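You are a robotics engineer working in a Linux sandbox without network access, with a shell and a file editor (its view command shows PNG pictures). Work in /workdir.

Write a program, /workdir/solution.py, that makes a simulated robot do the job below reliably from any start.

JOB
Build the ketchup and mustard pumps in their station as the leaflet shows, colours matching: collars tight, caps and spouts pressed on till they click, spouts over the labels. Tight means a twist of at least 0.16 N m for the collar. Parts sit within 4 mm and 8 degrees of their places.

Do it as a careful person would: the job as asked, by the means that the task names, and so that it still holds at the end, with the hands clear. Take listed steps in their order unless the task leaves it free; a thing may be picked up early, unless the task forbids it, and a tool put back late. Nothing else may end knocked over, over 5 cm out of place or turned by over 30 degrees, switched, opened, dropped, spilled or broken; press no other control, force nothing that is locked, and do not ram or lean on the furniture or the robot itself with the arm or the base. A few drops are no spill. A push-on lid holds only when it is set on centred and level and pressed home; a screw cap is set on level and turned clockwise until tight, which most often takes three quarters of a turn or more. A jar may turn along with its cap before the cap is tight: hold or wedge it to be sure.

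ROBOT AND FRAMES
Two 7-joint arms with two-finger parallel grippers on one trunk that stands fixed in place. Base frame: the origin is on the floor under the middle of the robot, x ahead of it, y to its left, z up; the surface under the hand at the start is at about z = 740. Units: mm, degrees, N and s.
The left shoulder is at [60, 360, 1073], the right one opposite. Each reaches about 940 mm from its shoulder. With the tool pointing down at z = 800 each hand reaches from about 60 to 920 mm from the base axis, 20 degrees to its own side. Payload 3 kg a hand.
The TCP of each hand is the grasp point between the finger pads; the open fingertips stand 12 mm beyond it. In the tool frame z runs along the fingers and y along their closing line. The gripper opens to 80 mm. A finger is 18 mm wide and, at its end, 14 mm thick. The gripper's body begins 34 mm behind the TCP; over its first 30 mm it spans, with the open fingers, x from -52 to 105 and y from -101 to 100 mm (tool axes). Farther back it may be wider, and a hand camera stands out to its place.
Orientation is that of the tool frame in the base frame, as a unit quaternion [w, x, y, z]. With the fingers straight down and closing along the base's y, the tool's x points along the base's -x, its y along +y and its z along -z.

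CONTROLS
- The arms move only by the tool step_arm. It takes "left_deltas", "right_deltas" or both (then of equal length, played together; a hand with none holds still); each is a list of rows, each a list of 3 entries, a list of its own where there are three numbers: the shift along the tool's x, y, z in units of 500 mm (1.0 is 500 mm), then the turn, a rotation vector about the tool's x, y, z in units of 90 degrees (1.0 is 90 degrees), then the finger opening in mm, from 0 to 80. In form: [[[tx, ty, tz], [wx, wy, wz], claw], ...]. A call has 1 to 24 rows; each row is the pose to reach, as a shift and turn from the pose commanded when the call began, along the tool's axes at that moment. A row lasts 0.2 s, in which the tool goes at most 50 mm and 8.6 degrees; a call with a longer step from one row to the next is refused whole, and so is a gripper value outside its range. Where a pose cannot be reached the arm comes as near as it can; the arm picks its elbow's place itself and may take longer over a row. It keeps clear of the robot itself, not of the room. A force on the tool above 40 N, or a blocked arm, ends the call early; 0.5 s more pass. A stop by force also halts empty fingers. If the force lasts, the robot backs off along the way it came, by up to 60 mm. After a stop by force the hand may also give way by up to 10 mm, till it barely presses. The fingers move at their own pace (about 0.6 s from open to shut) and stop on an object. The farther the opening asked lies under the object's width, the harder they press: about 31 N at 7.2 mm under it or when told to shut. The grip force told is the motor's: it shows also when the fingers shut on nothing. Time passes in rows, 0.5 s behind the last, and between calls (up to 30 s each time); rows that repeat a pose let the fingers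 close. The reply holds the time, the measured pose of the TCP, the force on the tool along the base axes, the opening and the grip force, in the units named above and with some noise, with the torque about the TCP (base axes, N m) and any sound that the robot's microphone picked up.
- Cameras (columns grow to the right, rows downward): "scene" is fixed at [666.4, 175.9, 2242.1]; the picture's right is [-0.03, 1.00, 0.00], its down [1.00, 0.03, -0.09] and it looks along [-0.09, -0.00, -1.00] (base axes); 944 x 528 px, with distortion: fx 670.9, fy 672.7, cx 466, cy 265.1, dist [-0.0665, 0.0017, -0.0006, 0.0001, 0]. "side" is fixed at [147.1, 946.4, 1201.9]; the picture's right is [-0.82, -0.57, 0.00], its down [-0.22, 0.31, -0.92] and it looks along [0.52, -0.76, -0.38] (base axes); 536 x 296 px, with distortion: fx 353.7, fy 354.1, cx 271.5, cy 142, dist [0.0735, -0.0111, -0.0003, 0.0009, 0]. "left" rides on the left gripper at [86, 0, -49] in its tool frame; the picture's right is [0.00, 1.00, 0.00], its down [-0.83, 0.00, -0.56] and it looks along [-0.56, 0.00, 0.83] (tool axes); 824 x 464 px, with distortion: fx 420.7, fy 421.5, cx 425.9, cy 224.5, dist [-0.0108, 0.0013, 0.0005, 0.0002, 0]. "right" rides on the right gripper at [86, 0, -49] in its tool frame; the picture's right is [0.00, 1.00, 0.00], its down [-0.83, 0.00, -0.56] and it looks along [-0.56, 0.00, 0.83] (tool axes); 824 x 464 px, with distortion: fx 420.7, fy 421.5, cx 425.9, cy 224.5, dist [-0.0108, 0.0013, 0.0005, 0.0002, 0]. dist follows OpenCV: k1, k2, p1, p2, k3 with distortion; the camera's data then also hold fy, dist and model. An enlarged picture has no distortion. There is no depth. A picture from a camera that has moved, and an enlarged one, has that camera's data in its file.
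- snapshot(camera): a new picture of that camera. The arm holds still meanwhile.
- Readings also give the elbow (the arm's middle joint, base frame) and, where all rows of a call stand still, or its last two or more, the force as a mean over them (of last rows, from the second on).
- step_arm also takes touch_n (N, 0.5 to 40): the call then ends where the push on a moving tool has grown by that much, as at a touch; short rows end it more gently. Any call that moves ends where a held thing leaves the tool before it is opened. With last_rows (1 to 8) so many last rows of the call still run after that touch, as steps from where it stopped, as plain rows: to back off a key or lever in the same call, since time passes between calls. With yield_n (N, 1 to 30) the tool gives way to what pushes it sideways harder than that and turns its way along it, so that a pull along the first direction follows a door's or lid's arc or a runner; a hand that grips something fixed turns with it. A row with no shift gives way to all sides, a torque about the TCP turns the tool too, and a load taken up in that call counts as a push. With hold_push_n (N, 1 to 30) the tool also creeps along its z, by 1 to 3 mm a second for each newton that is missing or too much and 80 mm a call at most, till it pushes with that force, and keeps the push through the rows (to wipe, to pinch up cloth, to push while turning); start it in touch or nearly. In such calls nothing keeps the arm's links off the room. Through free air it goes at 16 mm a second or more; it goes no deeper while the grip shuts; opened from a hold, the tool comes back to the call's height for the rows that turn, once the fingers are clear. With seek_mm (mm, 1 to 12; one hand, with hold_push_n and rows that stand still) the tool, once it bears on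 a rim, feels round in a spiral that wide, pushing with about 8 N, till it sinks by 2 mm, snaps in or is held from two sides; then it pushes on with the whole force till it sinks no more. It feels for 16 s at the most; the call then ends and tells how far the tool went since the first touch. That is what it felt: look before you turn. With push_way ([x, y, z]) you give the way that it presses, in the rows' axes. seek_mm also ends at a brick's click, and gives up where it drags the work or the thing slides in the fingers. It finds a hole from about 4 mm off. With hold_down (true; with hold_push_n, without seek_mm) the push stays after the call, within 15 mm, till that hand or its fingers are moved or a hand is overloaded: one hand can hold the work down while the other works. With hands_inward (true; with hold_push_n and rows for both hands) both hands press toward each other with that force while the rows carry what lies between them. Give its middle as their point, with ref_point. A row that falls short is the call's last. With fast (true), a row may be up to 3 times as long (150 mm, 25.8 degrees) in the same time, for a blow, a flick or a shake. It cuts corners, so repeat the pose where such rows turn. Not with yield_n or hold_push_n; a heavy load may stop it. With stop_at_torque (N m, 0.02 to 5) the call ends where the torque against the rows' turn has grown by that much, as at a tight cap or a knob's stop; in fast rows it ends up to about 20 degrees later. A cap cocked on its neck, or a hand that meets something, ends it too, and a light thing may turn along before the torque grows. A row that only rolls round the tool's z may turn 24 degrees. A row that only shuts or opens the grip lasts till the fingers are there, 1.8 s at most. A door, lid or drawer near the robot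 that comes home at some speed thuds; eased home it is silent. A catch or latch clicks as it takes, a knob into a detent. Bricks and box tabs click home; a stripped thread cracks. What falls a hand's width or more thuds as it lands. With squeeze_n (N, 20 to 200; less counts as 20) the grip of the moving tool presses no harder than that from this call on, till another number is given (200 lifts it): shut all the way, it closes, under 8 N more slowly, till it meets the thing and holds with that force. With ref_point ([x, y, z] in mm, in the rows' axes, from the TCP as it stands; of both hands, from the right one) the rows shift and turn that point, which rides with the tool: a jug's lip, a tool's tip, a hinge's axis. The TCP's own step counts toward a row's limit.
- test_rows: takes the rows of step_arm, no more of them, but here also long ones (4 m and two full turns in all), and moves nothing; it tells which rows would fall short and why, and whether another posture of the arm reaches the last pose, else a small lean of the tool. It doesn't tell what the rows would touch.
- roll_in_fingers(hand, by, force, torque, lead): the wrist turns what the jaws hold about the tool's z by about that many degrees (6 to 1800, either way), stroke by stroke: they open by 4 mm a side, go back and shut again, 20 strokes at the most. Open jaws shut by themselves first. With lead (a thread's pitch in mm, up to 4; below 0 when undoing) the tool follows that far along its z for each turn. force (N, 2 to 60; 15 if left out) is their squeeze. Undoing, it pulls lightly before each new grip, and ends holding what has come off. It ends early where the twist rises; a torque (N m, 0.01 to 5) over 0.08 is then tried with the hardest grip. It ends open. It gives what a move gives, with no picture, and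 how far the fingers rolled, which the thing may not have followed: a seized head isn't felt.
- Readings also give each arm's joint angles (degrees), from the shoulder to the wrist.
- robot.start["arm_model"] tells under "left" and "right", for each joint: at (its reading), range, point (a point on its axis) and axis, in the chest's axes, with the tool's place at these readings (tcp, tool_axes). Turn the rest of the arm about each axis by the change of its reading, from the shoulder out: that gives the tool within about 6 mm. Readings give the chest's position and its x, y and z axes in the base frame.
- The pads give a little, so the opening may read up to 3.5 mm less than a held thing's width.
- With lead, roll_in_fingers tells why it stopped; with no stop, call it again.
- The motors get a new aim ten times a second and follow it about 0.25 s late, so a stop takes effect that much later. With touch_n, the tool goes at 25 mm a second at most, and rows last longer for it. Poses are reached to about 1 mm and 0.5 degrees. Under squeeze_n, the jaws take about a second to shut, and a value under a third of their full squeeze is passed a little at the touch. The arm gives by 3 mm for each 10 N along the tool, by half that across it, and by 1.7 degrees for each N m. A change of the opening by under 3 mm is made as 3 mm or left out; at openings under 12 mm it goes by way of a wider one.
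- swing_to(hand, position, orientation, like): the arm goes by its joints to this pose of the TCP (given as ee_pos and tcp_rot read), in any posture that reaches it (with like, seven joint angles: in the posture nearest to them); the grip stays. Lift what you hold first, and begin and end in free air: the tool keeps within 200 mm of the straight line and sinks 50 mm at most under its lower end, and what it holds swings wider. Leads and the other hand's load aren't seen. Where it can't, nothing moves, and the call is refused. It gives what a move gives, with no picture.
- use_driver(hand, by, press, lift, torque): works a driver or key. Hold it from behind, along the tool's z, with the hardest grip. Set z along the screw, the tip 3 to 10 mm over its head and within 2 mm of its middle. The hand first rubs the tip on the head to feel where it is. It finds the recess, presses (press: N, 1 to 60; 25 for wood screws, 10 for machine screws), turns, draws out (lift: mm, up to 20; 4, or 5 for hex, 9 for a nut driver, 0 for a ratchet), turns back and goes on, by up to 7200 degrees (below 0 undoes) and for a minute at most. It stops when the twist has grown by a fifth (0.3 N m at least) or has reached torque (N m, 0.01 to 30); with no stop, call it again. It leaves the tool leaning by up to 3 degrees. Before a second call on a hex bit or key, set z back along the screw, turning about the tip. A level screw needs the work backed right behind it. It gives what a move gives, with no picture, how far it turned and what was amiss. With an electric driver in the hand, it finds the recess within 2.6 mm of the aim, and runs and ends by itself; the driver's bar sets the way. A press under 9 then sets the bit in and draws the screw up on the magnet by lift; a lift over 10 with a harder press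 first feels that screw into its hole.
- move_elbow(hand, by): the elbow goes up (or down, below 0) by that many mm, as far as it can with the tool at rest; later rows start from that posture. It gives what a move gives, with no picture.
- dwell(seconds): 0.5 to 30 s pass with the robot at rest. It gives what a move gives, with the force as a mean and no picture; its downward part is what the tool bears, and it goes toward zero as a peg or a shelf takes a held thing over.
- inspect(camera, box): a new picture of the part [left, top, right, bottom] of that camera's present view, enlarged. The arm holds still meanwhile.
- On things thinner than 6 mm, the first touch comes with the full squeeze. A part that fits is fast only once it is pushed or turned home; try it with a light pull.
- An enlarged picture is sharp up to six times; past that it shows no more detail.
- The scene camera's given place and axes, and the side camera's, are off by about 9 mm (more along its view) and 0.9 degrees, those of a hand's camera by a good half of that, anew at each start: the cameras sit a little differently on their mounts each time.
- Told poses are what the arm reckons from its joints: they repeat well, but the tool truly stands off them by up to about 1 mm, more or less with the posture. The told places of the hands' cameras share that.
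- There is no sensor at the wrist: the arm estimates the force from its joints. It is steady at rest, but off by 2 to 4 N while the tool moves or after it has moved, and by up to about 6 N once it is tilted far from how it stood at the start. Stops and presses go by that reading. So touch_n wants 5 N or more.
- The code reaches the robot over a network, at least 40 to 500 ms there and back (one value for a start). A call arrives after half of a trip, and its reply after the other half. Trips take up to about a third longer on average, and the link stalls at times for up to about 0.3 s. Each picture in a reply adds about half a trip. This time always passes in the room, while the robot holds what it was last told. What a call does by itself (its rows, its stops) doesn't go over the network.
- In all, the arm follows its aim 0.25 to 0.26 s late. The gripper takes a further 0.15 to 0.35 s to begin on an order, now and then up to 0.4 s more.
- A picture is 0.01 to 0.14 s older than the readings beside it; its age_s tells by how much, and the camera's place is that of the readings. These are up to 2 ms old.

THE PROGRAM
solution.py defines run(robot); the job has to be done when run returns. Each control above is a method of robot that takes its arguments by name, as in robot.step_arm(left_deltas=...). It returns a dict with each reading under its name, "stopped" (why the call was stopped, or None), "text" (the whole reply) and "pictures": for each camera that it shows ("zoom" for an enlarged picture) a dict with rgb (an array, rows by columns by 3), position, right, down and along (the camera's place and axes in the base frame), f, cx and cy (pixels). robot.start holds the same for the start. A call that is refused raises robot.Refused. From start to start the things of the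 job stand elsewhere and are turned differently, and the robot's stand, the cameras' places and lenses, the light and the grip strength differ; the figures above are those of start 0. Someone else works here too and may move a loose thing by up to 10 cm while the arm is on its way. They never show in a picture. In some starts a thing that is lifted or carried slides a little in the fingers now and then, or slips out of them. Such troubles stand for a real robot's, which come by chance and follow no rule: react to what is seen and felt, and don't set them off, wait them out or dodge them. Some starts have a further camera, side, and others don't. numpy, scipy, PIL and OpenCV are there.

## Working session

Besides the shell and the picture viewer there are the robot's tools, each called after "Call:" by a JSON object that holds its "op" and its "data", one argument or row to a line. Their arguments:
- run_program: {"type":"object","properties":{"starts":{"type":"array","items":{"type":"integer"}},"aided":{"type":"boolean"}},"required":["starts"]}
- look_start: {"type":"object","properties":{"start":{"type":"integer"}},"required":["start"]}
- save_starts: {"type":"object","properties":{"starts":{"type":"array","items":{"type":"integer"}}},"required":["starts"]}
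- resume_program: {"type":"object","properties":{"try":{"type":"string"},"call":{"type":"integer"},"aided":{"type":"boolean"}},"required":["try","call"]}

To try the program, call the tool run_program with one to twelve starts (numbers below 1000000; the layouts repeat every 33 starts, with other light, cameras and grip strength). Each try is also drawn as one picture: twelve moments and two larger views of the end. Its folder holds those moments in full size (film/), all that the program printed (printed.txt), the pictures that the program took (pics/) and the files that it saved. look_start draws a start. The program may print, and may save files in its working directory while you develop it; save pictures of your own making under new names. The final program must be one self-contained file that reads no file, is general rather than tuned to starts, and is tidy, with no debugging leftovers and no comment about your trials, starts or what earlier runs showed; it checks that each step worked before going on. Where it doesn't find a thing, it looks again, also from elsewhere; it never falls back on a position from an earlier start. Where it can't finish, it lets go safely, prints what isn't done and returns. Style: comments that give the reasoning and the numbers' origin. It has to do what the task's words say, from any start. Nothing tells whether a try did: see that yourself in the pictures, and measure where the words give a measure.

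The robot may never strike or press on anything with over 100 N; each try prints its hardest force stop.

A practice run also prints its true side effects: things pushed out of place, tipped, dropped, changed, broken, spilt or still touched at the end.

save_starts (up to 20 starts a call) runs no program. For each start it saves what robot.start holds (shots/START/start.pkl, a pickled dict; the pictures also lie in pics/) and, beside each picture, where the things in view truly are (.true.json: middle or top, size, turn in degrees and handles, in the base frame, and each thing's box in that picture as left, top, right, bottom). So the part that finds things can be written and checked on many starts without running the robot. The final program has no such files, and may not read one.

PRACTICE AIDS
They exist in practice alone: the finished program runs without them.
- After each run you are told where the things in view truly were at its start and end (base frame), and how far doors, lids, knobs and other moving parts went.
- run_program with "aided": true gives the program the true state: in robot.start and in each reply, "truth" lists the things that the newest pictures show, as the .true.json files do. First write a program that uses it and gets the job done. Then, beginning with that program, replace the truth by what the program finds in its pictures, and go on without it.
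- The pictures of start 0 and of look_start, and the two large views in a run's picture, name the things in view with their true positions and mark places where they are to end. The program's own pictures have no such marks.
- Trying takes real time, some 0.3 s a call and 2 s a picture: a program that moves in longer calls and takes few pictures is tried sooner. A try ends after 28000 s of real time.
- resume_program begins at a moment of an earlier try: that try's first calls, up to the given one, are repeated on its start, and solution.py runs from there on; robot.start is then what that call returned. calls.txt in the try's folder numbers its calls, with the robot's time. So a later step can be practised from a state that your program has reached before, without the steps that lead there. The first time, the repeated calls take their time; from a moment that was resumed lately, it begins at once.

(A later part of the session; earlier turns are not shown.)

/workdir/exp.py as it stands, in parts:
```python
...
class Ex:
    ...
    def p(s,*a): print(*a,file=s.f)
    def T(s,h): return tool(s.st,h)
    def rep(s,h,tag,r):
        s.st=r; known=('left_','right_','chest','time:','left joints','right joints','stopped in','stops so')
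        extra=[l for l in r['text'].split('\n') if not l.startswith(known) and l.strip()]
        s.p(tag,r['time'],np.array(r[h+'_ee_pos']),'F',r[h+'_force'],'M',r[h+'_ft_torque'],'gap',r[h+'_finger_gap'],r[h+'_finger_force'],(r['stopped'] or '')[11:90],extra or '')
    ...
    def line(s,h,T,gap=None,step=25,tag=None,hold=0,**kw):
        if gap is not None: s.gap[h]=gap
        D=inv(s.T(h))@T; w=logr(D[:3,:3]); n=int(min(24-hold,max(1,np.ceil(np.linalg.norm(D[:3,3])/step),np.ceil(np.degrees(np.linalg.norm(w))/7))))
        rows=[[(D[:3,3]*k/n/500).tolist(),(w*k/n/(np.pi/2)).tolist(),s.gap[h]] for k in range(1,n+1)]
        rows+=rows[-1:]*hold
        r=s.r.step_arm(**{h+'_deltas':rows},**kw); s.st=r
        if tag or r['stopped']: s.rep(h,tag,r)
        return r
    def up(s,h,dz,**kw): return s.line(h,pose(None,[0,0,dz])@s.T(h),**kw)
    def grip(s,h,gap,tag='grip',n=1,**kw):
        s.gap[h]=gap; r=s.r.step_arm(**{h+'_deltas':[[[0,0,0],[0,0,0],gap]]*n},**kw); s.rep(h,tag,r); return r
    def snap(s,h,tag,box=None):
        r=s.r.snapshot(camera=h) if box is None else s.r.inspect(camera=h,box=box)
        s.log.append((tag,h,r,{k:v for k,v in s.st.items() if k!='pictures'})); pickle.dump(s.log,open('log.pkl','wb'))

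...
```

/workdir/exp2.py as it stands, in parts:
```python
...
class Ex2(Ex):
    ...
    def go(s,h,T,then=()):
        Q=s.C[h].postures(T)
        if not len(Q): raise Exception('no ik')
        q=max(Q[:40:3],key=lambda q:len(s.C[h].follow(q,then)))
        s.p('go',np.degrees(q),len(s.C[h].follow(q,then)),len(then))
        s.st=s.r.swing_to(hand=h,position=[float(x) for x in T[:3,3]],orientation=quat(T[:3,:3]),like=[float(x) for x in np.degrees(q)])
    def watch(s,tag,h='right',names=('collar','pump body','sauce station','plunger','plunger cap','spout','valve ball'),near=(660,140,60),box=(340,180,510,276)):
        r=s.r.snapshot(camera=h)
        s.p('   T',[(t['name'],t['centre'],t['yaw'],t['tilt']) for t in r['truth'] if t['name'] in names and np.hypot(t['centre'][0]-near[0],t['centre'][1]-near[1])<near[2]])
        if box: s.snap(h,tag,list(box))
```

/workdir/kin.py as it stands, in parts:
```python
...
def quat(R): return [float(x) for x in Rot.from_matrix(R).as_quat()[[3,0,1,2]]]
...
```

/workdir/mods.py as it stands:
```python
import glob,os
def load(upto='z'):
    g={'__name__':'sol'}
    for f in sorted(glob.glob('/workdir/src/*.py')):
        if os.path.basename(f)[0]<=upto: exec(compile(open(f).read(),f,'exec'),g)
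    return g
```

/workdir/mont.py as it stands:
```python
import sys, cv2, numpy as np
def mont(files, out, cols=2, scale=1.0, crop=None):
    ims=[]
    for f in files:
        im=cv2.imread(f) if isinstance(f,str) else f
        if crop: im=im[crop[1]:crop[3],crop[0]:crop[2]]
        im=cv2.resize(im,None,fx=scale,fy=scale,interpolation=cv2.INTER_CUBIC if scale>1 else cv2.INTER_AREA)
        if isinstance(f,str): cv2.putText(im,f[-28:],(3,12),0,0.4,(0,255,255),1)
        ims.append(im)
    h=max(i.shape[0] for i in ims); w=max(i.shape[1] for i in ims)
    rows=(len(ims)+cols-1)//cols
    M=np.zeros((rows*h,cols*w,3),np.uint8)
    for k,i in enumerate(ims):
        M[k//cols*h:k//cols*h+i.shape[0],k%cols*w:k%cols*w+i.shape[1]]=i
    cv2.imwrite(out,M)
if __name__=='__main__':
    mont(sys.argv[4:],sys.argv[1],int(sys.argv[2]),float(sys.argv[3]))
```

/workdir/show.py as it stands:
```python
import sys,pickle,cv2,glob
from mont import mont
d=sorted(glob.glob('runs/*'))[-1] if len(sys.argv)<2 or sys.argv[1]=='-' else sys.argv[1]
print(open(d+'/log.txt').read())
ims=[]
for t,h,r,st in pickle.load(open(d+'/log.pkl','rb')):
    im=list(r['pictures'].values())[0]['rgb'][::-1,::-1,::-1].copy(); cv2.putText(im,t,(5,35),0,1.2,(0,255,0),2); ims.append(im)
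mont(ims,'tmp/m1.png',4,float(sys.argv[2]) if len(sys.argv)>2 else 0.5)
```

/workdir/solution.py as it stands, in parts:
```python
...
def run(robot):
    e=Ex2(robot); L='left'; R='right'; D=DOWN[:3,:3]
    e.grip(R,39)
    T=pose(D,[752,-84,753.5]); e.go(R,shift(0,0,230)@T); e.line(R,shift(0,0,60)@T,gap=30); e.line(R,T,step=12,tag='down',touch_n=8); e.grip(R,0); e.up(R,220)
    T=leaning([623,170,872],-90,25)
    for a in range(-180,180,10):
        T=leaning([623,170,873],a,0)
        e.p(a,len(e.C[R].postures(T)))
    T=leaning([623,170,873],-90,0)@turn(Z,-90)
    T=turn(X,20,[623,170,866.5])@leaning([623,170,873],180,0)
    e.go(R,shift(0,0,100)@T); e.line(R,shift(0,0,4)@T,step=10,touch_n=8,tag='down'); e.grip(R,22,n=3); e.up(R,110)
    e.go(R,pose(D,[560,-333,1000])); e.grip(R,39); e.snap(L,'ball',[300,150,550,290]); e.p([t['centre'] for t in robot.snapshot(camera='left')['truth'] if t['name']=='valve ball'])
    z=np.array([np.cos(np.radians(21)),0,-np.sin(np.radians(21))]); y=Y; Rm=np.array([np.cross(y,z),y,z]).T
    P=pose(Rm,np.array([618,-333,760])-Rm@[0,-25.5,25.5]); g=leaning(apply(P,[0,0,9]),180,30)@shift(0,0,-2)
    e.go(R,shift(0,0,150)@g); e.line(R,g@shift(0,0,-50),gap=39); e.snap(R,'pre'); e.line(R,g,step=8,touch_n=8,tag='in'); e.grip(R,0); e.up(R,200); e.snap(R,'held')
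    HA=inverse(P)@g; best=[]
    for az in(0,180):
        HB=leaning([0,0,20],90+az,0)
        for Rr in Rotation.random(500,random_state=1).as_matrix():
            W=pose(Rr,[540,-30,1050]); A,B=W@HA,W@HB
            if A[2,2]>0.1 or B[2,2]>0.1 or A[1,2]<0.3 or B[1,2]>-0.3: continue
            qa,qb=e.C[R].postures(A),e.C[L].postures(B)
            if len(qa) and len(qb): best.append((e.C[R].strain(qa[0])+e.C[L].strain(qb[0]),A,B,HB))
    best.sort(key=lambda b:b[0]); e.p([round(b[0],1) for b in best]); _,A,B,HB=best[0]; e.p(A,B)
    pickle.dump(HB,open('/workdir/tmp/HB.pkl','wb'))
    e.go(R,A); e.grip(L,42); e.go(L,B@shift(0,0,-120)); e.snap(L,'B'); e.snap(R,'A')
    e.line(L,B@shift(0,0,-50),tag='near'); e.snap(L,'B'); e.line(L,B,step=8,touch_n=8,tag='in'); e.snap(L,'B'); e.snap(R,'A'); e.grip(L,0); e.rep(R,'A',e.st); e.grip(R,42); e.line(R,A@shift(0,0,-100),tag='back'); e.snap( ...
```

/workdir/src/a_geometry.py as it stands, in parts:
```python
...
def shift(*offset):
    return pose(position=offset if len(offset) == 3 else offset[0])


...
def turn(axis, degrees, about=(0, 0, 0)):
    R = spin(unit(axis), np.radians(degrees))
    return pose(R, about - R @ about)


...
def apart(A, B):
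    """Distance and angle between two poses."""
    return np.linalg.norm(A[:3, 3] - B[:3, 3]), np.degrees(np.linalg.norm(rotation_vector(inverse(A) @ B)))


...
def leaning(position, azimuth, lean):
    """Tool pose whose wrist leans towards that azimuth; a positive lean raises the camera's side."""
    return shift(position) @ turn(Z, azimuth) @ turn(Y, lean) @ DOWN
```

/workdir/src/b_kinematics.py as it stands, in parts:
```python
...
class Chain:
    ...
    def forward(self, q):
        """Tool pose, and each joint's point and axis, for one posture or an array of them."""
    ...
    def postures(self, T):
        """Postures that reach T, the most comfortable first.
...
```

```bash
cd /workdir; python show.py - 0.55 | cut -c1-430 | grep -v '^-\?[0-9]* [0-9]*$'; tail -n 1 runs/020_start3/calls.txt
```

```text
grip 502.9 [ 622.5 -306.9  966.8] F [2.3, -0.7, -0.2] M [0.2, 0.32, 0.1] gap 39.2 0.0  ['heard: thud']
go [15.2 41.5  9.6 70.6 -6.8 68.4 25. ] 0 0
down 511.6 [751.9 -83.8 753.8] F [0.5, 0.1, 2.1] M [0.03, 0.07, -0.12] gap 30.2 0.0  
grip 513.1 [751.8 -84.  753.8] F [0.4, -0.1, 2.3] M [0.07, 0.03, -0.12] gap 12.5 35.8  
go [  26.9   40.7   18.4   79.9    4.6   48.  -143. ] 0 0
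down 525.7 [623.6 167.5 876.4] F [0.8, 1.1, 1.8] M [-0.07, 0.2, 0.21] gap 12.5 35.7  
grip 527.5 [623.6 167.5 876.9] F [0.9, 0.7, 1.9] M [0.0, 0.21, 0.2] gap 22.5 0.0  
go [ 20.7  -3.  -17.5 133.2  -1.2  49.7   4. ] 0 0
grip 535.6 [ 559.9 -333.3 1000.5] F [0.2, 0.2, 0.9] M [0.02, 0.07, 0.03] gap 39.5 0.1  
[[855.0, 209.0, 747.0], [623.0, 169.0, 847.0], [563.0, -56.0, 747.0]]
go [  27.3   10.2  -22.2  146.4   -6.4   -5.8 -167. ] 0 0
in 547.7 [ 600.8 -307.1  767.8] F [0.5, 0.4, 2.8] M [0.1, 0.32, -0.13] gap 39.5 0.1  
grip 549.2 [ 601.7 -307.7  767.6] F [0.4, 1.2, 1.9] M [0.09, 0.28, -0.14] gap 0.0 25.3  
[np.float64(0.9), np.float64(0.9), np.float64(1.0), np.float64(1.0), np.float64(1.1), np.float64(1.1), np.float64(1.1), np.float64(1.2), np.float64(1.2), np.float64(1.2), np.float64(1.2), np.float64(1.3), np.float64(1.4), np.float64(1.4), np.float64(1.5), np.float64(1.5), np.float64(1.5), np.float64(1.5), np.float64(1.6), np.float64(1.6), np.float64(1.7), np.float64(1.7), np.float64(2.0), np.float64(2.0), np.float64(2.1), np.f
[[   0.3    0.4   -0.9  537.2]
 [   0.4    0.8    0.5  -25.6]
 [   0.9   -0.5    0.1 1055.4]
 [   0.     0.     0.     1. ]] [[   0.4    0.8    0.5  529.8]
 [   0.8    0.    -0.6  -18.1]
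 [  -0.5    0.6   -0.6 1062.5]
 [   0.     0.     0.     1. ]]
go [  3.   48.6  18.9  75.9  56.  124.5  82. ] 0 0
grip 560.8 [623.2 450.  980.5] F [1.1, 0.8, 0.6] M [-0.13, 0.07, -0.06] gap 42.0 0.0  
go [  34.7  -22.4    8.4  147.5   66.5    8.1 -122. ] 0 0
near 566.3 [ 504.9   11.5 1092.8] F [-1.2, -0.1, 2.8] M [-0.02, -0.1, 0.16] gap 42.0 0.1  
in 569.9 [ 529.4  -18.3 1062.9] F [-0.7, 1.8, 2.5] M [-0.1, -0.18, 0.09] gap 42.0 0.0  
grip 577.2 [ 529.5  -18.  1063.4] F [-2.8, 1.2, -1.7] M [-0.09, -0.4, 0.16] gap 24.8 35.8  
A 577.2 [ 537.5  -25.7 1056.3] F [5.3, -1.0, 1.6] M [0.28, 0.43, -0.21] gap 0.0 25.1  
grip 583.3 [ 537.8  -25.4 1056.2] F [6.2, -0.1, 2.6] M [0.5, 0.41, -0.19] gap 0.0 0.0  
back 584.8 [ 551.8  -31.  1053.7] F [1.6, -1.5, -0.4] M [0.29, 0.04, -0.03] gap 21.0 0.4 row 3 (right hand): the force on the tool passed its limit at 40 N (the reading 
B 584.8 [ 538.6  -19.4 1067.3] F [0.2, 0.4, 1.0] M [0.14, -0.16, 0.15] gap 0.0 24.7 row 3 (right hand): the force on the tool passed its limit at 40 N (the reading 

309 585.9 s snapshot
```

View /workdir/tmp/m1.png

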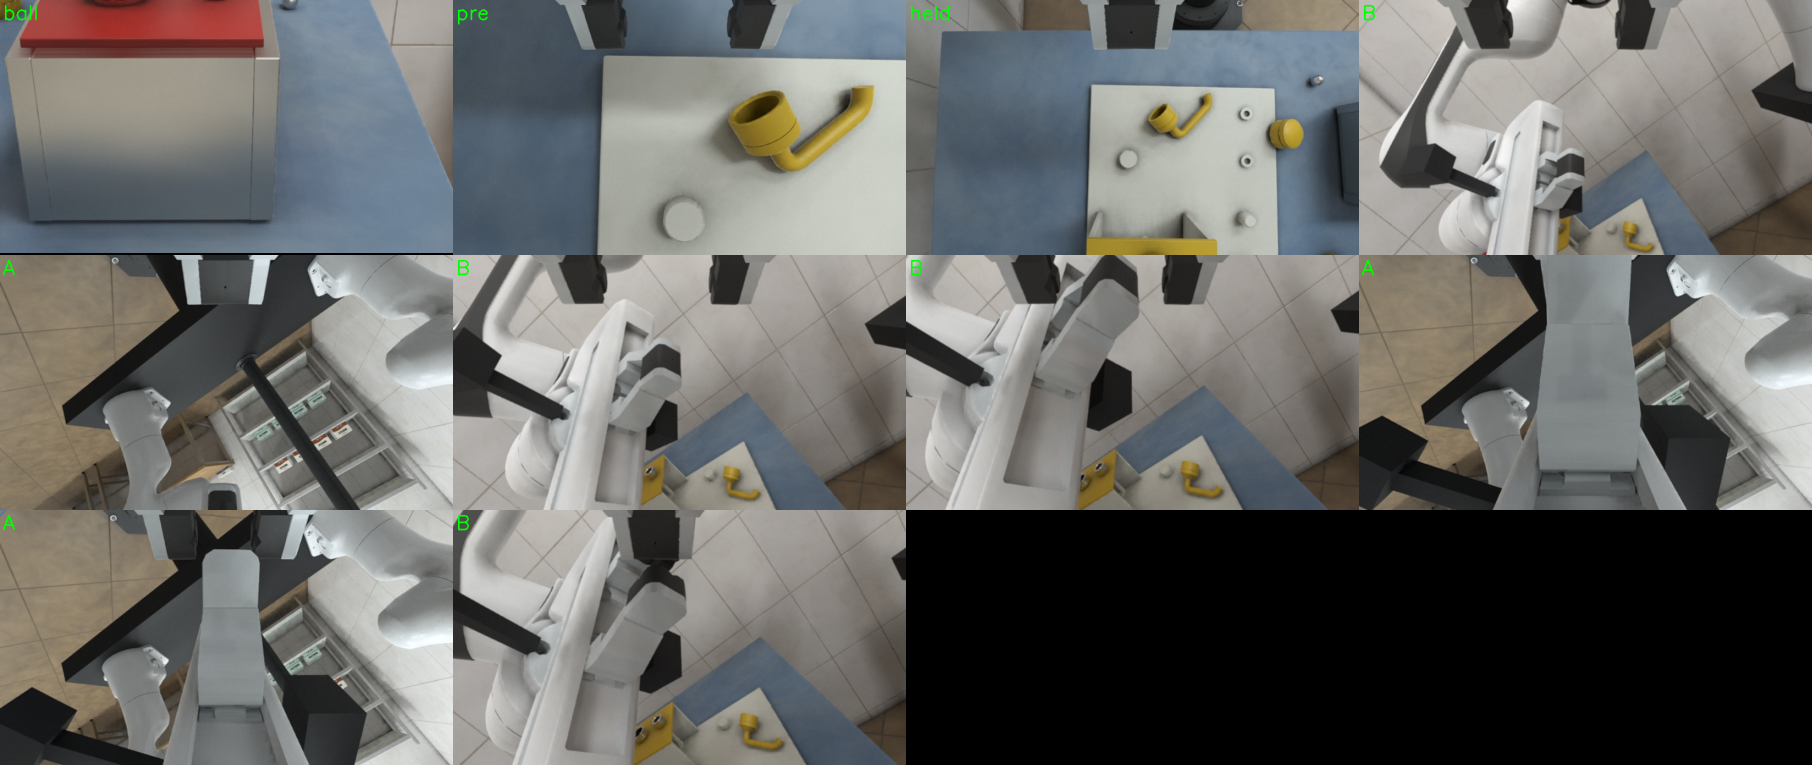

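```bash
cd /workdir; sed -n '286,296p' runs/020_start3/calls.txt; ls runs/020_start3/ runs/020_start3/pics | head -40; df -h . | tail -1
```

```text
286 536.0 s inspect
287 536.7 s snapshot
288 542.1 s swing_to
289 544.0 s step_arm
290 544.5 s snapshot
291 547.7 s step_arm
292 549.2 s step_arm
293 551.8 s step_arm
294 552.2 s snapshot
295 559.4 s swing_to
296 560.8 s step_arm
runs/020_start3/:
calls.txt
film
film.png
log.pkl
log.txt
pics
printed.txt
solution.py

runs/020_start3/pics:
326_right.json
326_right.png
340_zoom.json
340_zoom.png
341_left.json
341_left.png
344_right.json
344_right.png
348_right.json
348_right.png
353_left.json
353_left.png
354_right.json
354_right.png
356_left.json
356_left.png
358_left.json
358_left.png
359_right.json
359_right.png
363_right.json
363_right.png
364_left.json
364_left.png
/dev/vda        252G  2.1G   80G   3% /
```

```bash
cd /workdir; python - <<'E'
s=open('solution.py').read()
a=s.index("    e.grip(R,39)\n"); b=s.index("    z=np.array([np.cos")
s=s[:a]+"    e.gap[R]=39; e.up(R,120)\n    h=lambda a:np.array([np.cos(np.radians(a)),np.sin(np.radians(a)),0])\n"+s[b:]
s=s.replace("z=np.array([np.cos(np.radians(21)),0,-np.sin(np.radians(21))]); y=Y;","z=np.cos(np.radians(21))*h(48)-np.sin(np.radians(21))*Z; y=h(-42);").replace("[618,-333,760]","[606,-236,760]").replace(",180,30)",",228,30)")
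s=s.replace("e.grip(R,0); e.up(R,200)","e.grip(R,0)\n    if e.st['right_finger_gap']<20: return\n    e.up(R,200)").replace("    HA=inverse","    if e.st['right_finger_gap']<20: return\n    HA=inverse").replace("e.p([round(b[0],1) for b in best]); ","")
s+='''    G=shift(623,169.5,860)@turn(Z,-90)@HB; e.p(G)
    e.go(R,leaning([600,-150,990],90,-28)); e.go(L,shift(0,0,90)@G); e.line(L,shift(0,0,4)@G,tag='hover'); e.snap(L,'hover'); e.snap(R,'hover',[320,130,530,250])
'''
open('solution.py','w').write(s)
E
cat solution.py | head -12
```

```text
import sys; sys.path.insert(0,'/workdir')
from exp2 import *
def run(robot):
    e=Ex2(robot); L='left'; R='right'; D=DOWN[:3,:3]
    e.gap[R]=39; e.up(R,120)
    h=lambda a:np.array([np.cos(np.radians(a)),np.sin(np.radians(a)),0])
    z=np.cos(np.radians(21))*h(48)-np.sin(np.radians(21))*Z; y=h(-42); Rm=np.array([np.cross(y,z),y,z]).T
    P=pose(Rm,np.array([606,-236,760])-Rm@[0,-25.5,25.5]); g=leaning(apply(P,[0,0,9]),228,30)@shift(0,0,-2)
    e.go(R,shift(0,0,150)@g); e.line(R,g@shift(0,0,-50),gap=39); e.snap(R,'pre'); e.line(R,g,step=8,touch_n=8,tag='in'); e.grip(R,0)
    if e.st['right_finger_gap']<20: return
    e.up(R,200); e.snap(R,'held')
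    if e.st['right_finger_gap']<20: return
```

Call:
{"op": "resume_program", "data": {
  "try": "020_start3",
  "call": 290,
  "aided": true
}}

```text
start 3: the program crashed; ended at 593 s after 25 calls; force stops 0; side effects: sp spout yellow is still touched; picture: runs/021_start3/film.png
truly, at the start (base frame, mm): sauce station middle [656.0, 104.0, 787.0], turned -89.0 degrees; pump body middle [798.0, 464.0, 807.0], turned -95.0 degrees; valve ball middle [855.0, 209.0, 747.0], turned -27.0 degrees; valve ball middle [527.0, 202.0, 747.0], turned -9.0 degrees; spring middle [874.0, 17.0, 775.0], turned 112.0 degrees; plunger middle [770.0, 162.0, 777.0], turned -110.0 degrees; pump body middle [784.0, -288.0, 807.0], turned -91.0 degrees; valve ball middle [752.0, -84.0, 747.0], turned -106.0 degrees; valve ball middle [563.0, -56.0, 747.0], turned -9.0 degrees; spring middle [757.0, 243.0, 775.0], turned -45.0 degrees; plunger middle [807.0, 33.0, 777.0], turned -97.0 degrees; collar middle [525.0, 251.0, 749.0], turned -174.0 degrees; plunger cap middle [594.0, 389.0, 759.0], turned -149.0 degrees; spout middle [707.0, 529.0, 754.0], turned -137.0 degrees; collar middle [807.0, -47.0, 749.0], turned 141.0 degrees; plunger cap middle [634.0, -106.0, 756.0], turned -16.0 degrees
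truly, at the end (base frame, mm): sauce station middle [656.0, 104.0, 787.0], turned -89.0 degrees; pump body middle [656.0, 170.0, 806.0], turned -89.0 degrees; valve ball middle [855.0, 209.0, 747.0], turned -27.0 degrees; spring middle [874.0, 17.0, 775.0], turned 112.0 degrees; plunger middle [672.0, 170.0, 869.0], turned 8.0 degrees; pump body middle [784.0, -288.0, 807.0], turned -91.0 degrees; valve ball middle [623.0, 169.0, 847.0], turned 72.0 degrees; valve ball middle [563.0, -56.0, 747.0], turned -9.0 degrees; plunger middle [807.0, 33.0, 777.0], turned -97.0 degrees; collar middle [672.0, 170.0, 853.0], turned 106.0 degrees; plunger cap middle [672.0, 170.0, 906.0], turned -148.0 degrees; spout middle [707.0, 529.0, 754.0], turned -137.0 degrees; collar middle [807.0, -47.0, 749.0], turned 141.0 degrees; plunger cap middle [634.0, -106.0, 756.0], turned -16.0 degrees; spout middle [511.0, -43.0, 1063.0], turned -39.0 degrees; draining board middle [711.0, -237.0, 788.0], turned -91.0 degrees
Traceback (most recent call last):
  File "solution.py", line 26, in run
    e.go(R,leaning([600,-150,990],90,-28)); e.go(L,shift(0,0,90)@G); e.line(L,shift(0,0,4)@G,tag='hover'); e.snap(L,'hover'); e.snap(R,'hover',[320,130,530,250])
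                                            ~~~~^^^^^^^^^^^^^^^^^^^
  File "/workdir/exp2.py", line 15, in go
    s.st=s.r.swing_to(hand=h,position=[float(x) for x in T[:3,3]],orientation=quat(T[:3,:3]),like=[float(x) for x in np.degrees(q)])
         ~~~~~~~~~~~~^^^^^^^^^^^^^^^^^^^^^^^^^^^^^^^^^^^^^^^^^^^^^^^^^^^^^^^^^^^^^^^^^^^^^^^^^^^^^^^^^^^^^^^^^^^^^^^^^^^^^^^^^^^^^^^
Refused: it found no way there; nothing moved
```

```bash
cd /workdir; python show.py - 0.55 | cut -c1-430 ; tail -n 1 runs/021_start3/calls.txt
```

```text
go [  6.1  11.2   4.7 134.1  59.7  19.6  88. ] 0 0
in 559.7 [ 614.2 -265.1  767.5] F [1.4, -0.1, 2.0] M [0.04, 0.17, -0.03] gap 39.5 0.0  
grip 561.3 [ 614.6 -265.1  768.1] F [1.5, 0.4, 2.0] M [-0.02, 0.2, -0.05] gap 29.2 36.5  
[[  -0.     0.6   -0.8  535.9]
 [  -0.1    0.8    0.6  -27.9]
 [   1.     0.1    0.1 1056. ]
 [   0.     0.     0.     1. ]] [[   0.6    0.5    0.6  527.2]
 [   0.8   -0.5   -0.4  -22.8]
 [   0.1    0.7   -0.7 1063.6]
 [   0.     0.     0.     1. ]]
go [ -4.8  43.6  26.   86.5  55.9 114.3  46. ] 0 0
grip 570.0 [623.2 449.9 980.5] F [0.9, 1.0, 0.7] M [-0.26, -0.08, 0.02] gap 42.0 0.0  
go [ 19.  -24.6  21.6 150.5  -7.2   6.3 -80. ] 0 0
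near 575.5 [ 495.3   -4.3 1097.9] F [-0.9, 0.5, 0.2] M [-0.18, -0.26, 0.1] gap 42.0 0.1  
in 579.1 [ 528.2  -22.2 1063.7] F [-1.3, -0.2, 1.3] M [-0.12, -0.15, 0.1] gap 42.0 0.0  
grip 582.6 [ 527.7  -22.7 1063.1] F [-0.1, -0.5, 0.8] M [-0.19, -0.18, 0.11] gap 29.0 36.1  
A 582.6 [ 535.9  -28.  1056. ] F [1.8, -1.2, 0.5] M [0.08, 0.04, -0.13] gap 29.2 35.3  
grip 583.9 [ 535.9  -27.9 1056. ] F [2.2, -1.1, 0.9] M [0.06, 0.01, -0.1] gap 42.2 0.1  
back 586.0 [ 616.6  -86.3 1047.8] F [4.7, -0.2, 0.6] M [0.09, -0.07, 0.15] gap 42.2 0.1  
B 586.0 [ 527.8  -22.8 1063. ] F [-0.4, 0.4, 0.6] M [-0.22, -0.2, 0.07] gap 29.0 36.0  
[[  1.   -0.    0.  623. ]
 [ -0.   -1.    0.  169.5]
 [  0.    0.   -1.  880. ]
 [  0.    0.    0.    1. ]]
go [ -4.5   9.1  20.8 123.3  34.2  45.5 -98. ] 0 0
go [   4.3   14.8   15.   115.3   -4.9   50.5 -158. ] 0 0

314 592.1 s swing_to
```

```bash
cd /workdir
cat > solution.py <<'E'
import sys; sys.path.insert(0,'/workdir')
from exp2 import *
def run(robot):
    e=Ex2(robot); L='left'; R='right'; D=DOWN[:3,:3]
    HB=pickle.load(open('/workdir/tmp/HB.pkl','rb'))
    G=shift(623,169.5,860)@turn(Z,-90)@HB
    for y in(-150,-190,-230,-270,-330,-400):
        e.line(R,leaning([600,y,990],90,-28))
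        try: e.go(L,shift(0,0,90)@G); e.p('ok',y); break
        except robot.Refused as x: e.p(y,x)
    e.line(R,leaning([600,-150,990],90,-28)); e.line(L,shift(0,0,4)@G,tag='hover'); e.snap(L,'hover'); e.snap(R,'hover');  e.snap(R,'hover',[320,130,530,250])
    e.up(L,-30,step=2,touch_n=6,tag='touch'); e.watch('touch',names=('spout',),box=(320,130,530,250))
    for k in range(16):
        r=e.up(L,-1.5,tag='push',hold=2)
        e.watch('t',box=None,names=('spout',))
        if r['stopped'] or r['left_force'][2]>30: break
    e.up(L,6,tag='ease'); r=e.turn(L,[623,169.5,860],8,tag='turn');e.watch('t',box=None,names=('spout','pump body'));  r=e.turn(L,[623,169.5,860],-8,tag='turn')
    e.grip(L,42); e.up(L,60); e.watch('free',box=(320,130,530,250)); e.snap(L,'free')
E
```

```text
(no output)
```

Call:
{"op": "resume_program", "data": {
  "try": "021_start3",
  "call": 314,
  "aided": true
}}

```text
start 3: the program ran to its end; ended at 652 s after 51 calls; force stops 0; side effects: none; picture: runs/022_start3/film.png
truly, at the start (base frame, mm): sauce station middle [656.0, 104.0, 787.0], turned -89.0 degrees; pump body middle [798.0, 464.0, 807.0], turned -95.0 degrees; valve ball middle [855.0, 209.0, 747.0], turned -27.0 degrees; valve ball middle [527.0, 202.0, 747.0], turned -9.0 degrees; spring middle [874.0, 17.0, 775.0], turned 112.0 degrees; plunger middle [770.0, 162.0, 777.0], turned -110.0 degrees; pump body middle [784.0, -288.0, 807.0], turned -91.0 degrees; valve ball middle [752.0, -84.0, 747.0], turned -106.0 degrees; valve ball middle [563.0, -56.0, 747.0], turned -9.0 degrees; spring middle [757.0, 243.0, 775.0], turned -45.0 degrees; plunger middle [807.0, 33.0, 777.0], turned -97.0 degrees; collar middle [525.0, 251.0, 749.0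], turned -174.0 degrees; plunger cap middle [594.0, 389.0, 759.0], turned -149.0 degrees; spout middle [707.0, 529.0, 754.0], turned -137.0 degrees; collar middle [807.0, -47.0, 749.0], turned 141.0 degrees; plunger cap middle [634.0, -106.0, 756.0], turned -16.0 degrees
truly, at the end (base frame, mm): sauce station middle [656.0, 104.0, 787.0], turned -89.0 degrees; pump body middle [656.0, 170.0, 806.0], turned -89.0 degrees; valve ball middle [855.0, 209.0, 747.0], turned -27.0 degrees; spring middle [874.0, 17.0, 775.0], turned 112.0 degrees; plunger middle [672.0, 169.0, 869.0], turned 8.0 degrees; pump body middle [784.0, -288.0, 807.0], turned -91.0 degrees; valve ball middle [563.0, -56.0, 747.0], turned -9.0 degrees; plunger middle [807.0, 33.0, 777.0], turned -97.0 degrees; collar middle [672.0, 170.0, 853.0], turned 106.0 degrees; plunger cap middle [672.0, 169.0, 906.0], turned -148.0 degrees; spout middle [707.0, 529.0, 754.0], turned -137.0 degrees; collar middle [807.0, -47.0, 749.0], turned 141.0 degrees; plunger cap middle [634.0, -106.0, 756.0], turned -16.0 degrees; spout middle [597.0, 167.0, 869.0], turned -86.0 degrees; draining board middle [711.0, -237.0, 788.0], turned -91.0 degrees; draining board middle [719.0, 421.0, 788.0], turned -95.0 degrees
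```

```bash
cd /workdir; python show.py - 0.55 | cut -c1-330 ; tail -n 1 runs/022_start3/calls.txt
```

```text
go [   4.3   14.8   15.   115.3   -4.9   50.5 -158. ] 0 0
-150 it found no way there; nothing moved
go [   4.3   14.8   15.   115.3   -4.9   50.5 -158. ] 0 0
-190 it found no way there; nothing moved
go [   4.3   14.8   15.   115.3   -4.9   50.5 -158. ] 0 0
-230 it found no way there; nothing moved
go [   4.3   14.8   15.   115.3   -4.9   50.5 -158. ] 0 0
-270 it found no way there; nothing moved
go [   4.3   14.8   15.   115.3   -4.9   50.5 -158. ] 0 0
-330 it found no way there; nothing moved
go [   4.3   14.8   15.   115.3   -4.9   50.5 -158. ] 0 0
-400 it found no way there; nothing moved
hover 610.5 [622.9 169.3 882.9] F [0.3, -2.0, 1.9] M [0.12, -0.1, 0.12] gap 29.0 36.1  
touch 615.9 [623.3 169.1 866.8] F [0.6, -1.4, 0.4] M [0.03, -0.1, 0.22] gap 29.0 36.2 row 12 (left hand): the force on the tool changed by as much as was asked; the  
   T []
push 618.7 [623.3 169.1 866.7] F [0.1, -1.3, 2.9] M [0.04, -0.08, 0.21] gap 29.0 36.0  
   T []
push 620.9 [623.4 169.1 866.7] F [-1.4, -0.8, 7.5] M [0.11, -0.03, 0.2] gap 29.0 36.1  
   T []
push 623.2 [623.4 169.1 866.7] F [-2.2, -0.6, 9.8] M [0.14, -0.01, 0.19] gap 29.0 36.0  
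   T []
push 625.4 [623.5 169.  866.5] F [-3.6, -0.2, 13.9] M [0.16, 0.02, 0.2] gap 29.0 35.7  
   T []
push 627.6 [623.4 169.1 866.1] F [-1.6, -1.1, 15.0] M [0.16, -0.02, 0.18] gap 29.0 36.1  
   T []
push 629.9 [623.5 169.  865.9] F [-2.6, -1.0, 17.4] M [0.16, -0.01, 0.19] gap 29.0 35.8  
   T []
push 632.1 [623.5 168.9 865.8] F [-4.4, -0.3, 22.3] M [0.16, 0.0, 0.17] gap 29.0 36.1  
   T []
push 634.4 [623.5 168.9 865.7] F [-5.3, 0.0, 24.5] M [0.13, 0.0, 0.17] gap 29.0 35.8  
   T []
push 636.6 [623.9 168.7 865.2] F [-5.8, -0.1, 27.7] M [0.12, -0.03, 0.15] gap 29.0 35.9  
   T []
push 638.8 [624.1 168.9 864.3] F [-7.4, 0.1, 29.0] M [0.14, -0.08, 0.11] gap 29.0 36.0  
   T []
push 641.1 [624.1 168.9 864.3] F [-8.4, 0.3, 31.5] M [0.14, -0.09, 0.12] gap 29.0 36.5  
   T []
ease 642.9 [624.1 168.9 864.3] F [-3.8, -1.1, 18.3] M [0.08, -0.2, 0.13] gap 29.0 36.0  
turn 7.8 644.3 [623.9 168.8 864.3] F [-3.5, -0.4, 19.7] M [0.03, -0.08, 0.08] gap 29.0 35.7  
   T [('pump body', [656.0, 170.0, 806.0], -89.0, 0)]
turn -7.7 646.3 [624.2 168.9 864.3] F [-3.5, -0.6, 19.1] M [0.02, -0.27, 0.21] gap 29.0 36.5  
grip 648.3 [623.9 168.8 864.2] F [-0.2, -1.9, 1.6] M [0.12, -0.11, 0.06] gap 42.0 0.0  
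   T [('sauce station', [656.0, 104.0, 787.0], -89.0, 0), ('pump body', [656.0, 170.0, 806.0], -89.0, 0), ('plunger', [672.0, 169.0, 869.0], 8.0, 0), ('valve ball', [623.0, 169.0, 847.0], 72.0, 33), ('collar', [672.0, 170.0, 853.0], 106.0, 0), ('plunger cap', [672.0, 169.0, 906.0], -148.0, 0)]

359 651.7 s snapshot
```

View /workdir/tmp/m1.png

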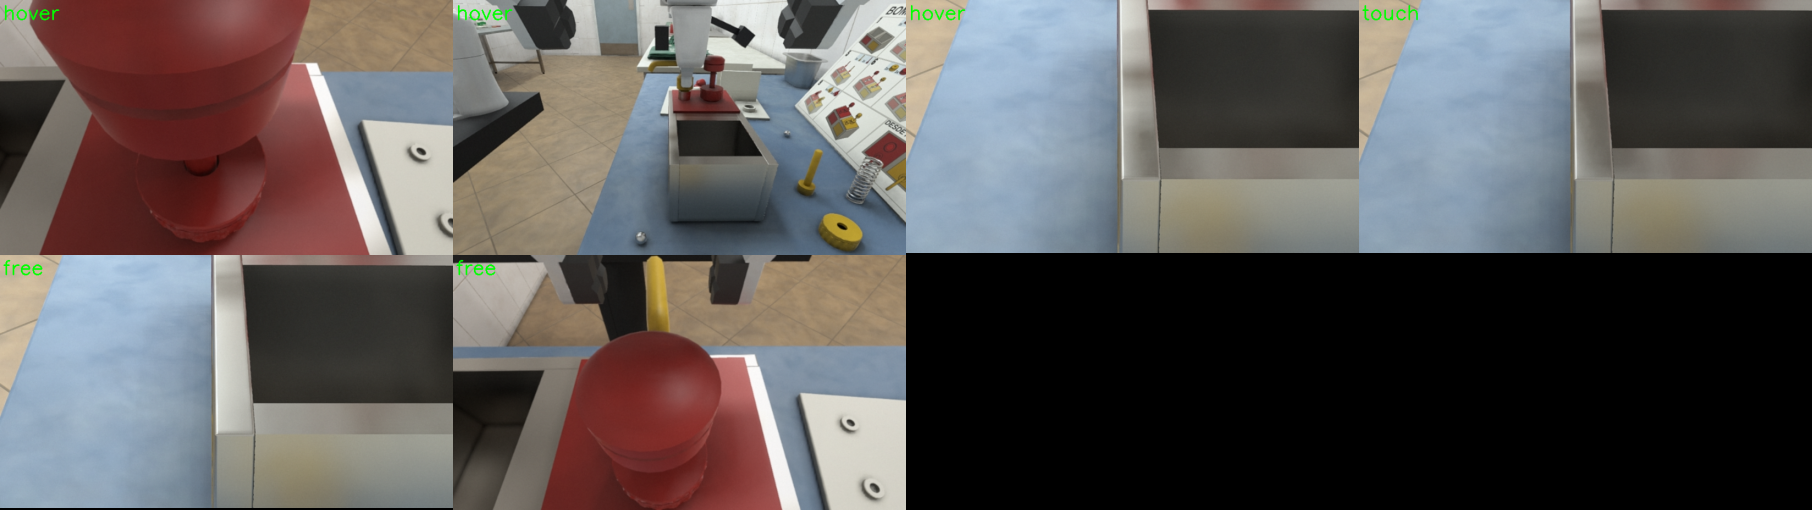

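```bash
cd /workdir; python - <<'E'
import mods,pickle,numpy as np
np.set_printoptions(precision=1,suppress=True,linewidth=170)
g=mods.load(); globals().update(g)
st=pickle.load(open('shots/3/start.pkl','rb')); c=Chain(st,'left')
print(np.degrees(c.low),np.degrees(c.high))
L=pickle.load(open('runs/021_start3/log.pkl','rb')); q0=np.radians(L[-1][3]['left_joint angles']); print(np.degrees(q0))
q1=np.radians([4.3,14.8,15,115.3,-4.9,50.5,-158])
for t in np.linspace(0,1,6): print(c.forward(q0+(q1-q0)*t)[0][:3,3])
L=pickle.load(open('runs/022_start3/log.pkl','rb')); print([ (t,st['left_joint angles']) for t,h,r,st in L][:1])
E
```

```text
[-164.  -99. -164.    6. -164.  -33. -209.] [164.  99. 164. 174. 164. 179. 119.]
[-56.8  -9.9  91.7 138.7 -25.   -6.6 -64. ]
[ 527.8  -23.1 1063.2]
[ 569.    13.6 1090.4]
[ 600.9   55.2 1087.4]
[ 621.2   96.4 1058.7]
[ 628.2  134.6 1015.2]
[623.2 169.9 970. ]
[('hover', [-123.0, -29.1, 140.3, 116.8, 27.4, 43.2, -179.7])]
```

```bash
cd /workdir; cat > solution.py <<'E'
import sys; sys.path.insert(0,'/workdir')
from exp2 import *
def run(robot):
    e=Ex2(robot); L='left'; R='right'; D=DOWN[:3,:3]
    HB=pickle.load(open('/workdir/tmp/HB.pkl','rb'))
    G=shift(623,169.5,860)@turn(Z,-90)@HB
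    def sw(tag,T,like=None):
        kw={} if like is None else dict(like=[float(x) for x in like])
        try: e.st=robot.swing_to(hand=L,position=[float(x) for x in T[:3,3]],orientation=quat(T[:3,:3]),**kw); e.p(tag,'ok',e.st['left_joint angles'],e.st['time']); return True
        except robot.Refused as x: e.p(tag,x)
    T0=e.T(L); q0=e.st['left_joint angles']; e.p(q0)
    for z in(90,120,150):
        if sw('goal like %d'%z,shift(0,0,z)@G,[4.3,14.8,15,115.3,-4.9,50.5,-158]): break
    else:
        sw('tiny',shift(0,0,10)@T0,q0)
        sw('null',T0,np.degrees(e.C[L].postures(T0)[0]))
        sw('goal like',shift(0,0,90)@G,[4.3,14.8,15,115.3,-4.9,50.5,-158]) or sw('goal free',shift(0,0,90)@G)
    B=(350,250,510,340)
    e.line(L,shift(0,0,4)@G,tag='hover'); e.snap(R,'hover',B)
    e.up(L,-30,step=2,touch_n=6,tag='touch'); e.snap(R,'touch',B)
    e.grip(L,42); e.up(L,70); e.snap(R,'rest',B); e.p([t for t in robot.snapshot(camera='scene')['truth'] if t['name']=='spout'])
    e.up(L,-68); e.grip(L,0); e.snap(R,'regrip',B)
    for f in(10,20,30):
        r=robot.step_arm(left_deltas=[[[0,0,0],[0,0,0],0]]*8,hold_push_n=f); e.rep(L,'push %d'%f,r); e.snap(R,'push',B)
    e.up(L,-10,step=1,tag='hard'); e.snap(R,'hard',B)
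    e.grip(L,42); e.up(L,70); e.snap(R,'free',B)
E
```

```text
(no output)
```

Call:
{"op": "resume_program", "data": {
  "try": "021_start3",
  "call": 314,
  "aided": true
}}

```text
start 3: the program ran to its end; ended at 632 s after 28 calls; force stops 1, the hardest at 42 N; side effects: none; picture: runs/023_start3/film.png
truly, at the start (base frame, mm): sauce station middle [656.0, 104.0, 787.0], turned -89.0 degrees; pump body middle [798.0, 464.0, 807.0], turned -95.0 degrees; valve ball middle [855.0, 209.0, 747.0], turned -27.0 degrees; valve ball middle [527.0, 202.0, 747.0], turned -9.0 degrees; spring middle [874.0, 17.0, 775.0], turned 112.0 degrees; plunger middle [770.0, 162.0, 777.0], turned -110.0 degrees; pump body middle [784.0, -288.0, 807.0], turned -91.0 degrees; valve ball middle [752.0, -84.0, 747.0], turned -106.0 degrees; valve ball middle [563.0, -56.0, 747.0], turned -9.0 degrees; spring middle [757.0, 243.0, 775.0], turned -45.0 degrees; plunger middle [807.0, 33.0, 777.0], turned -97.0 degrees; collar middle [525.0, 251.0, 749.0], turned -174.0 degrees; plunger cap middle [594.0, 389.0, 759.0], turned -149.0 degrees; spout middle [707.0, 529.0, 754.0], turned -137.0 degrees; collar middle [807.0, -47.0, 749.0], turned 141.0 degrees; plunger cap middle [634.0, -106.0, 756.0], turned -16.0 degrees
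truly, at the end (base frame, mm): sauce station middle [656.0, 104.0, 787.0], turned -89.0 degrees; pump body middle [655.0, 169.0, 806.0], turned -89.0 degrees; valve ball middle [855.0, 209.0, 747.0], turned -27.0 degrees; spring middle [874.0, 17.0, 775.0], turned 112.0 degrees; plunger middle [671.0, 169.0, 869.0], turned 8.0 degrees; pump body middle [784.0, -288.0, 807.0], turned -91.0 degrees; valve ball middle [563.0, -56.0, 747.0], turned -9.0 degrees; plunger middle [807.0, 33.0, 777.0], turned -97.0 degrees; collar middle [671.0, 170.0, 853.0], turned 106.0 degrees; plunger cap middle [671.0, 169.0, 906.0], turned -147.0 degrees; spout middle [707.0, 529.0, 754.0], turned -137.0 degrees; collar middle [807.0, -47.0, 749.0], turned 141.0 degrees; plunger cap middle [634.0, -106.0, 756.0], turned -16.0 degrees; spout middle [596.0, 167.0, 869.0], turned -87.0 degrees; draining board middle [711.0, -237.0, 788.0], turned -91.0 degrees; draining board middle [719.0, 421.0, 788.0], turned -95.0 degrees
```

```bash
cd /workdir; python show.py - 0.55 | cut -c1-330 ; tail -n 1 runs/023_start3/calls.txt
```

```text
[-56.6, -10.0, 91.6, 138.7, -24.7, -6.4, -64.4]
goal like 90 it found no way there; nothing moved
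goal like 120 it found no way there; nothing moved
goal like 150 it found no way there; nothing moved
tiny ok [-49.3, -9.0, 84.3, 138.3, -25.4, -4.6, -64.5] 595.0
null ok [-18.7, 2.3, 50.9, 130.8, -75.2, 3.4, -24.1] 597.3
goal like ok [3.1, 14.8, 16.3, 115.3, -5.2, 50.6, -157.8] 601.6
hover 603.3 [623.4 169.4 883.4] F [-0.2, -1.1, 1.7] M [-0.05, -0.07, 0.02] gap 29.0 36.3  
touch 606.0 [623.7 169.3 877.7] F [-0.2, 0.0, 1.8] M [-0.13, -0.05, 0.06] gap 29.0 36.2 row 5 (left hand): the force on the tool changed by as much as was asked; the c 
grip 608.3 [623.7 169.3 877.8] F [-0.2, 0.0, 2.0] M [-0.14, -0.06, 0.05] gap 42.0 0.1  
[{'name': 'spout', 'centre': [707.0, 529.0, 754.0], 'size': [30.0, 81.0, 51.0], 'yaw': -137.0, 'tilt': 94, 'foot_top_z': [738.0, 771.0]}, {'name': 'spout', 'centre': [594.0, 168.0, 867.0], 'size': [30.0, 81.0, 51.0], 'yaw': -88.0, 'tilt': 9, 'foot_top_z': [835.0, 899.0]}]
grip 614.8 [623.8 168.5 882.8] F [-0.1, -1.7, 4.7] M [-0.02, -0.18, 0.03] gap 9.5 35.9  
push 10 618.0 [623.8 168.4 882.8] F [-1.0, -1.4, 8.6] M [0.03, -0.14, 0.01] gap 9.5 36.3  
push 20 621.3 [623.9 168.3 882.7] F [-5.5, 0.4, 20.9] M [0.01, 0.0, 0.0] gap 9.5 35.9  
push 30 624.5 [624.3 168.2 882.3] F [-7.2, 0.9, 30.0] M [0.01, 0.02, 0.07] gap 9.5 35.4  
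hard 627.2 [625.7 168.  882.5] F [0.1, -0.6, 3.7] M [-0.17, -0.05, 0.0] gap 9.5 36.0 row 6 (left hand): the force on the tool passed its limit at 42 N (the readings 
grip 629.9 [625.7 168.  882.4] F [0.4, -0.2, 0.4] M [-0.23, -0.05, 0.01] gap 41.5 0.2  

339 631.9 s inspect
```

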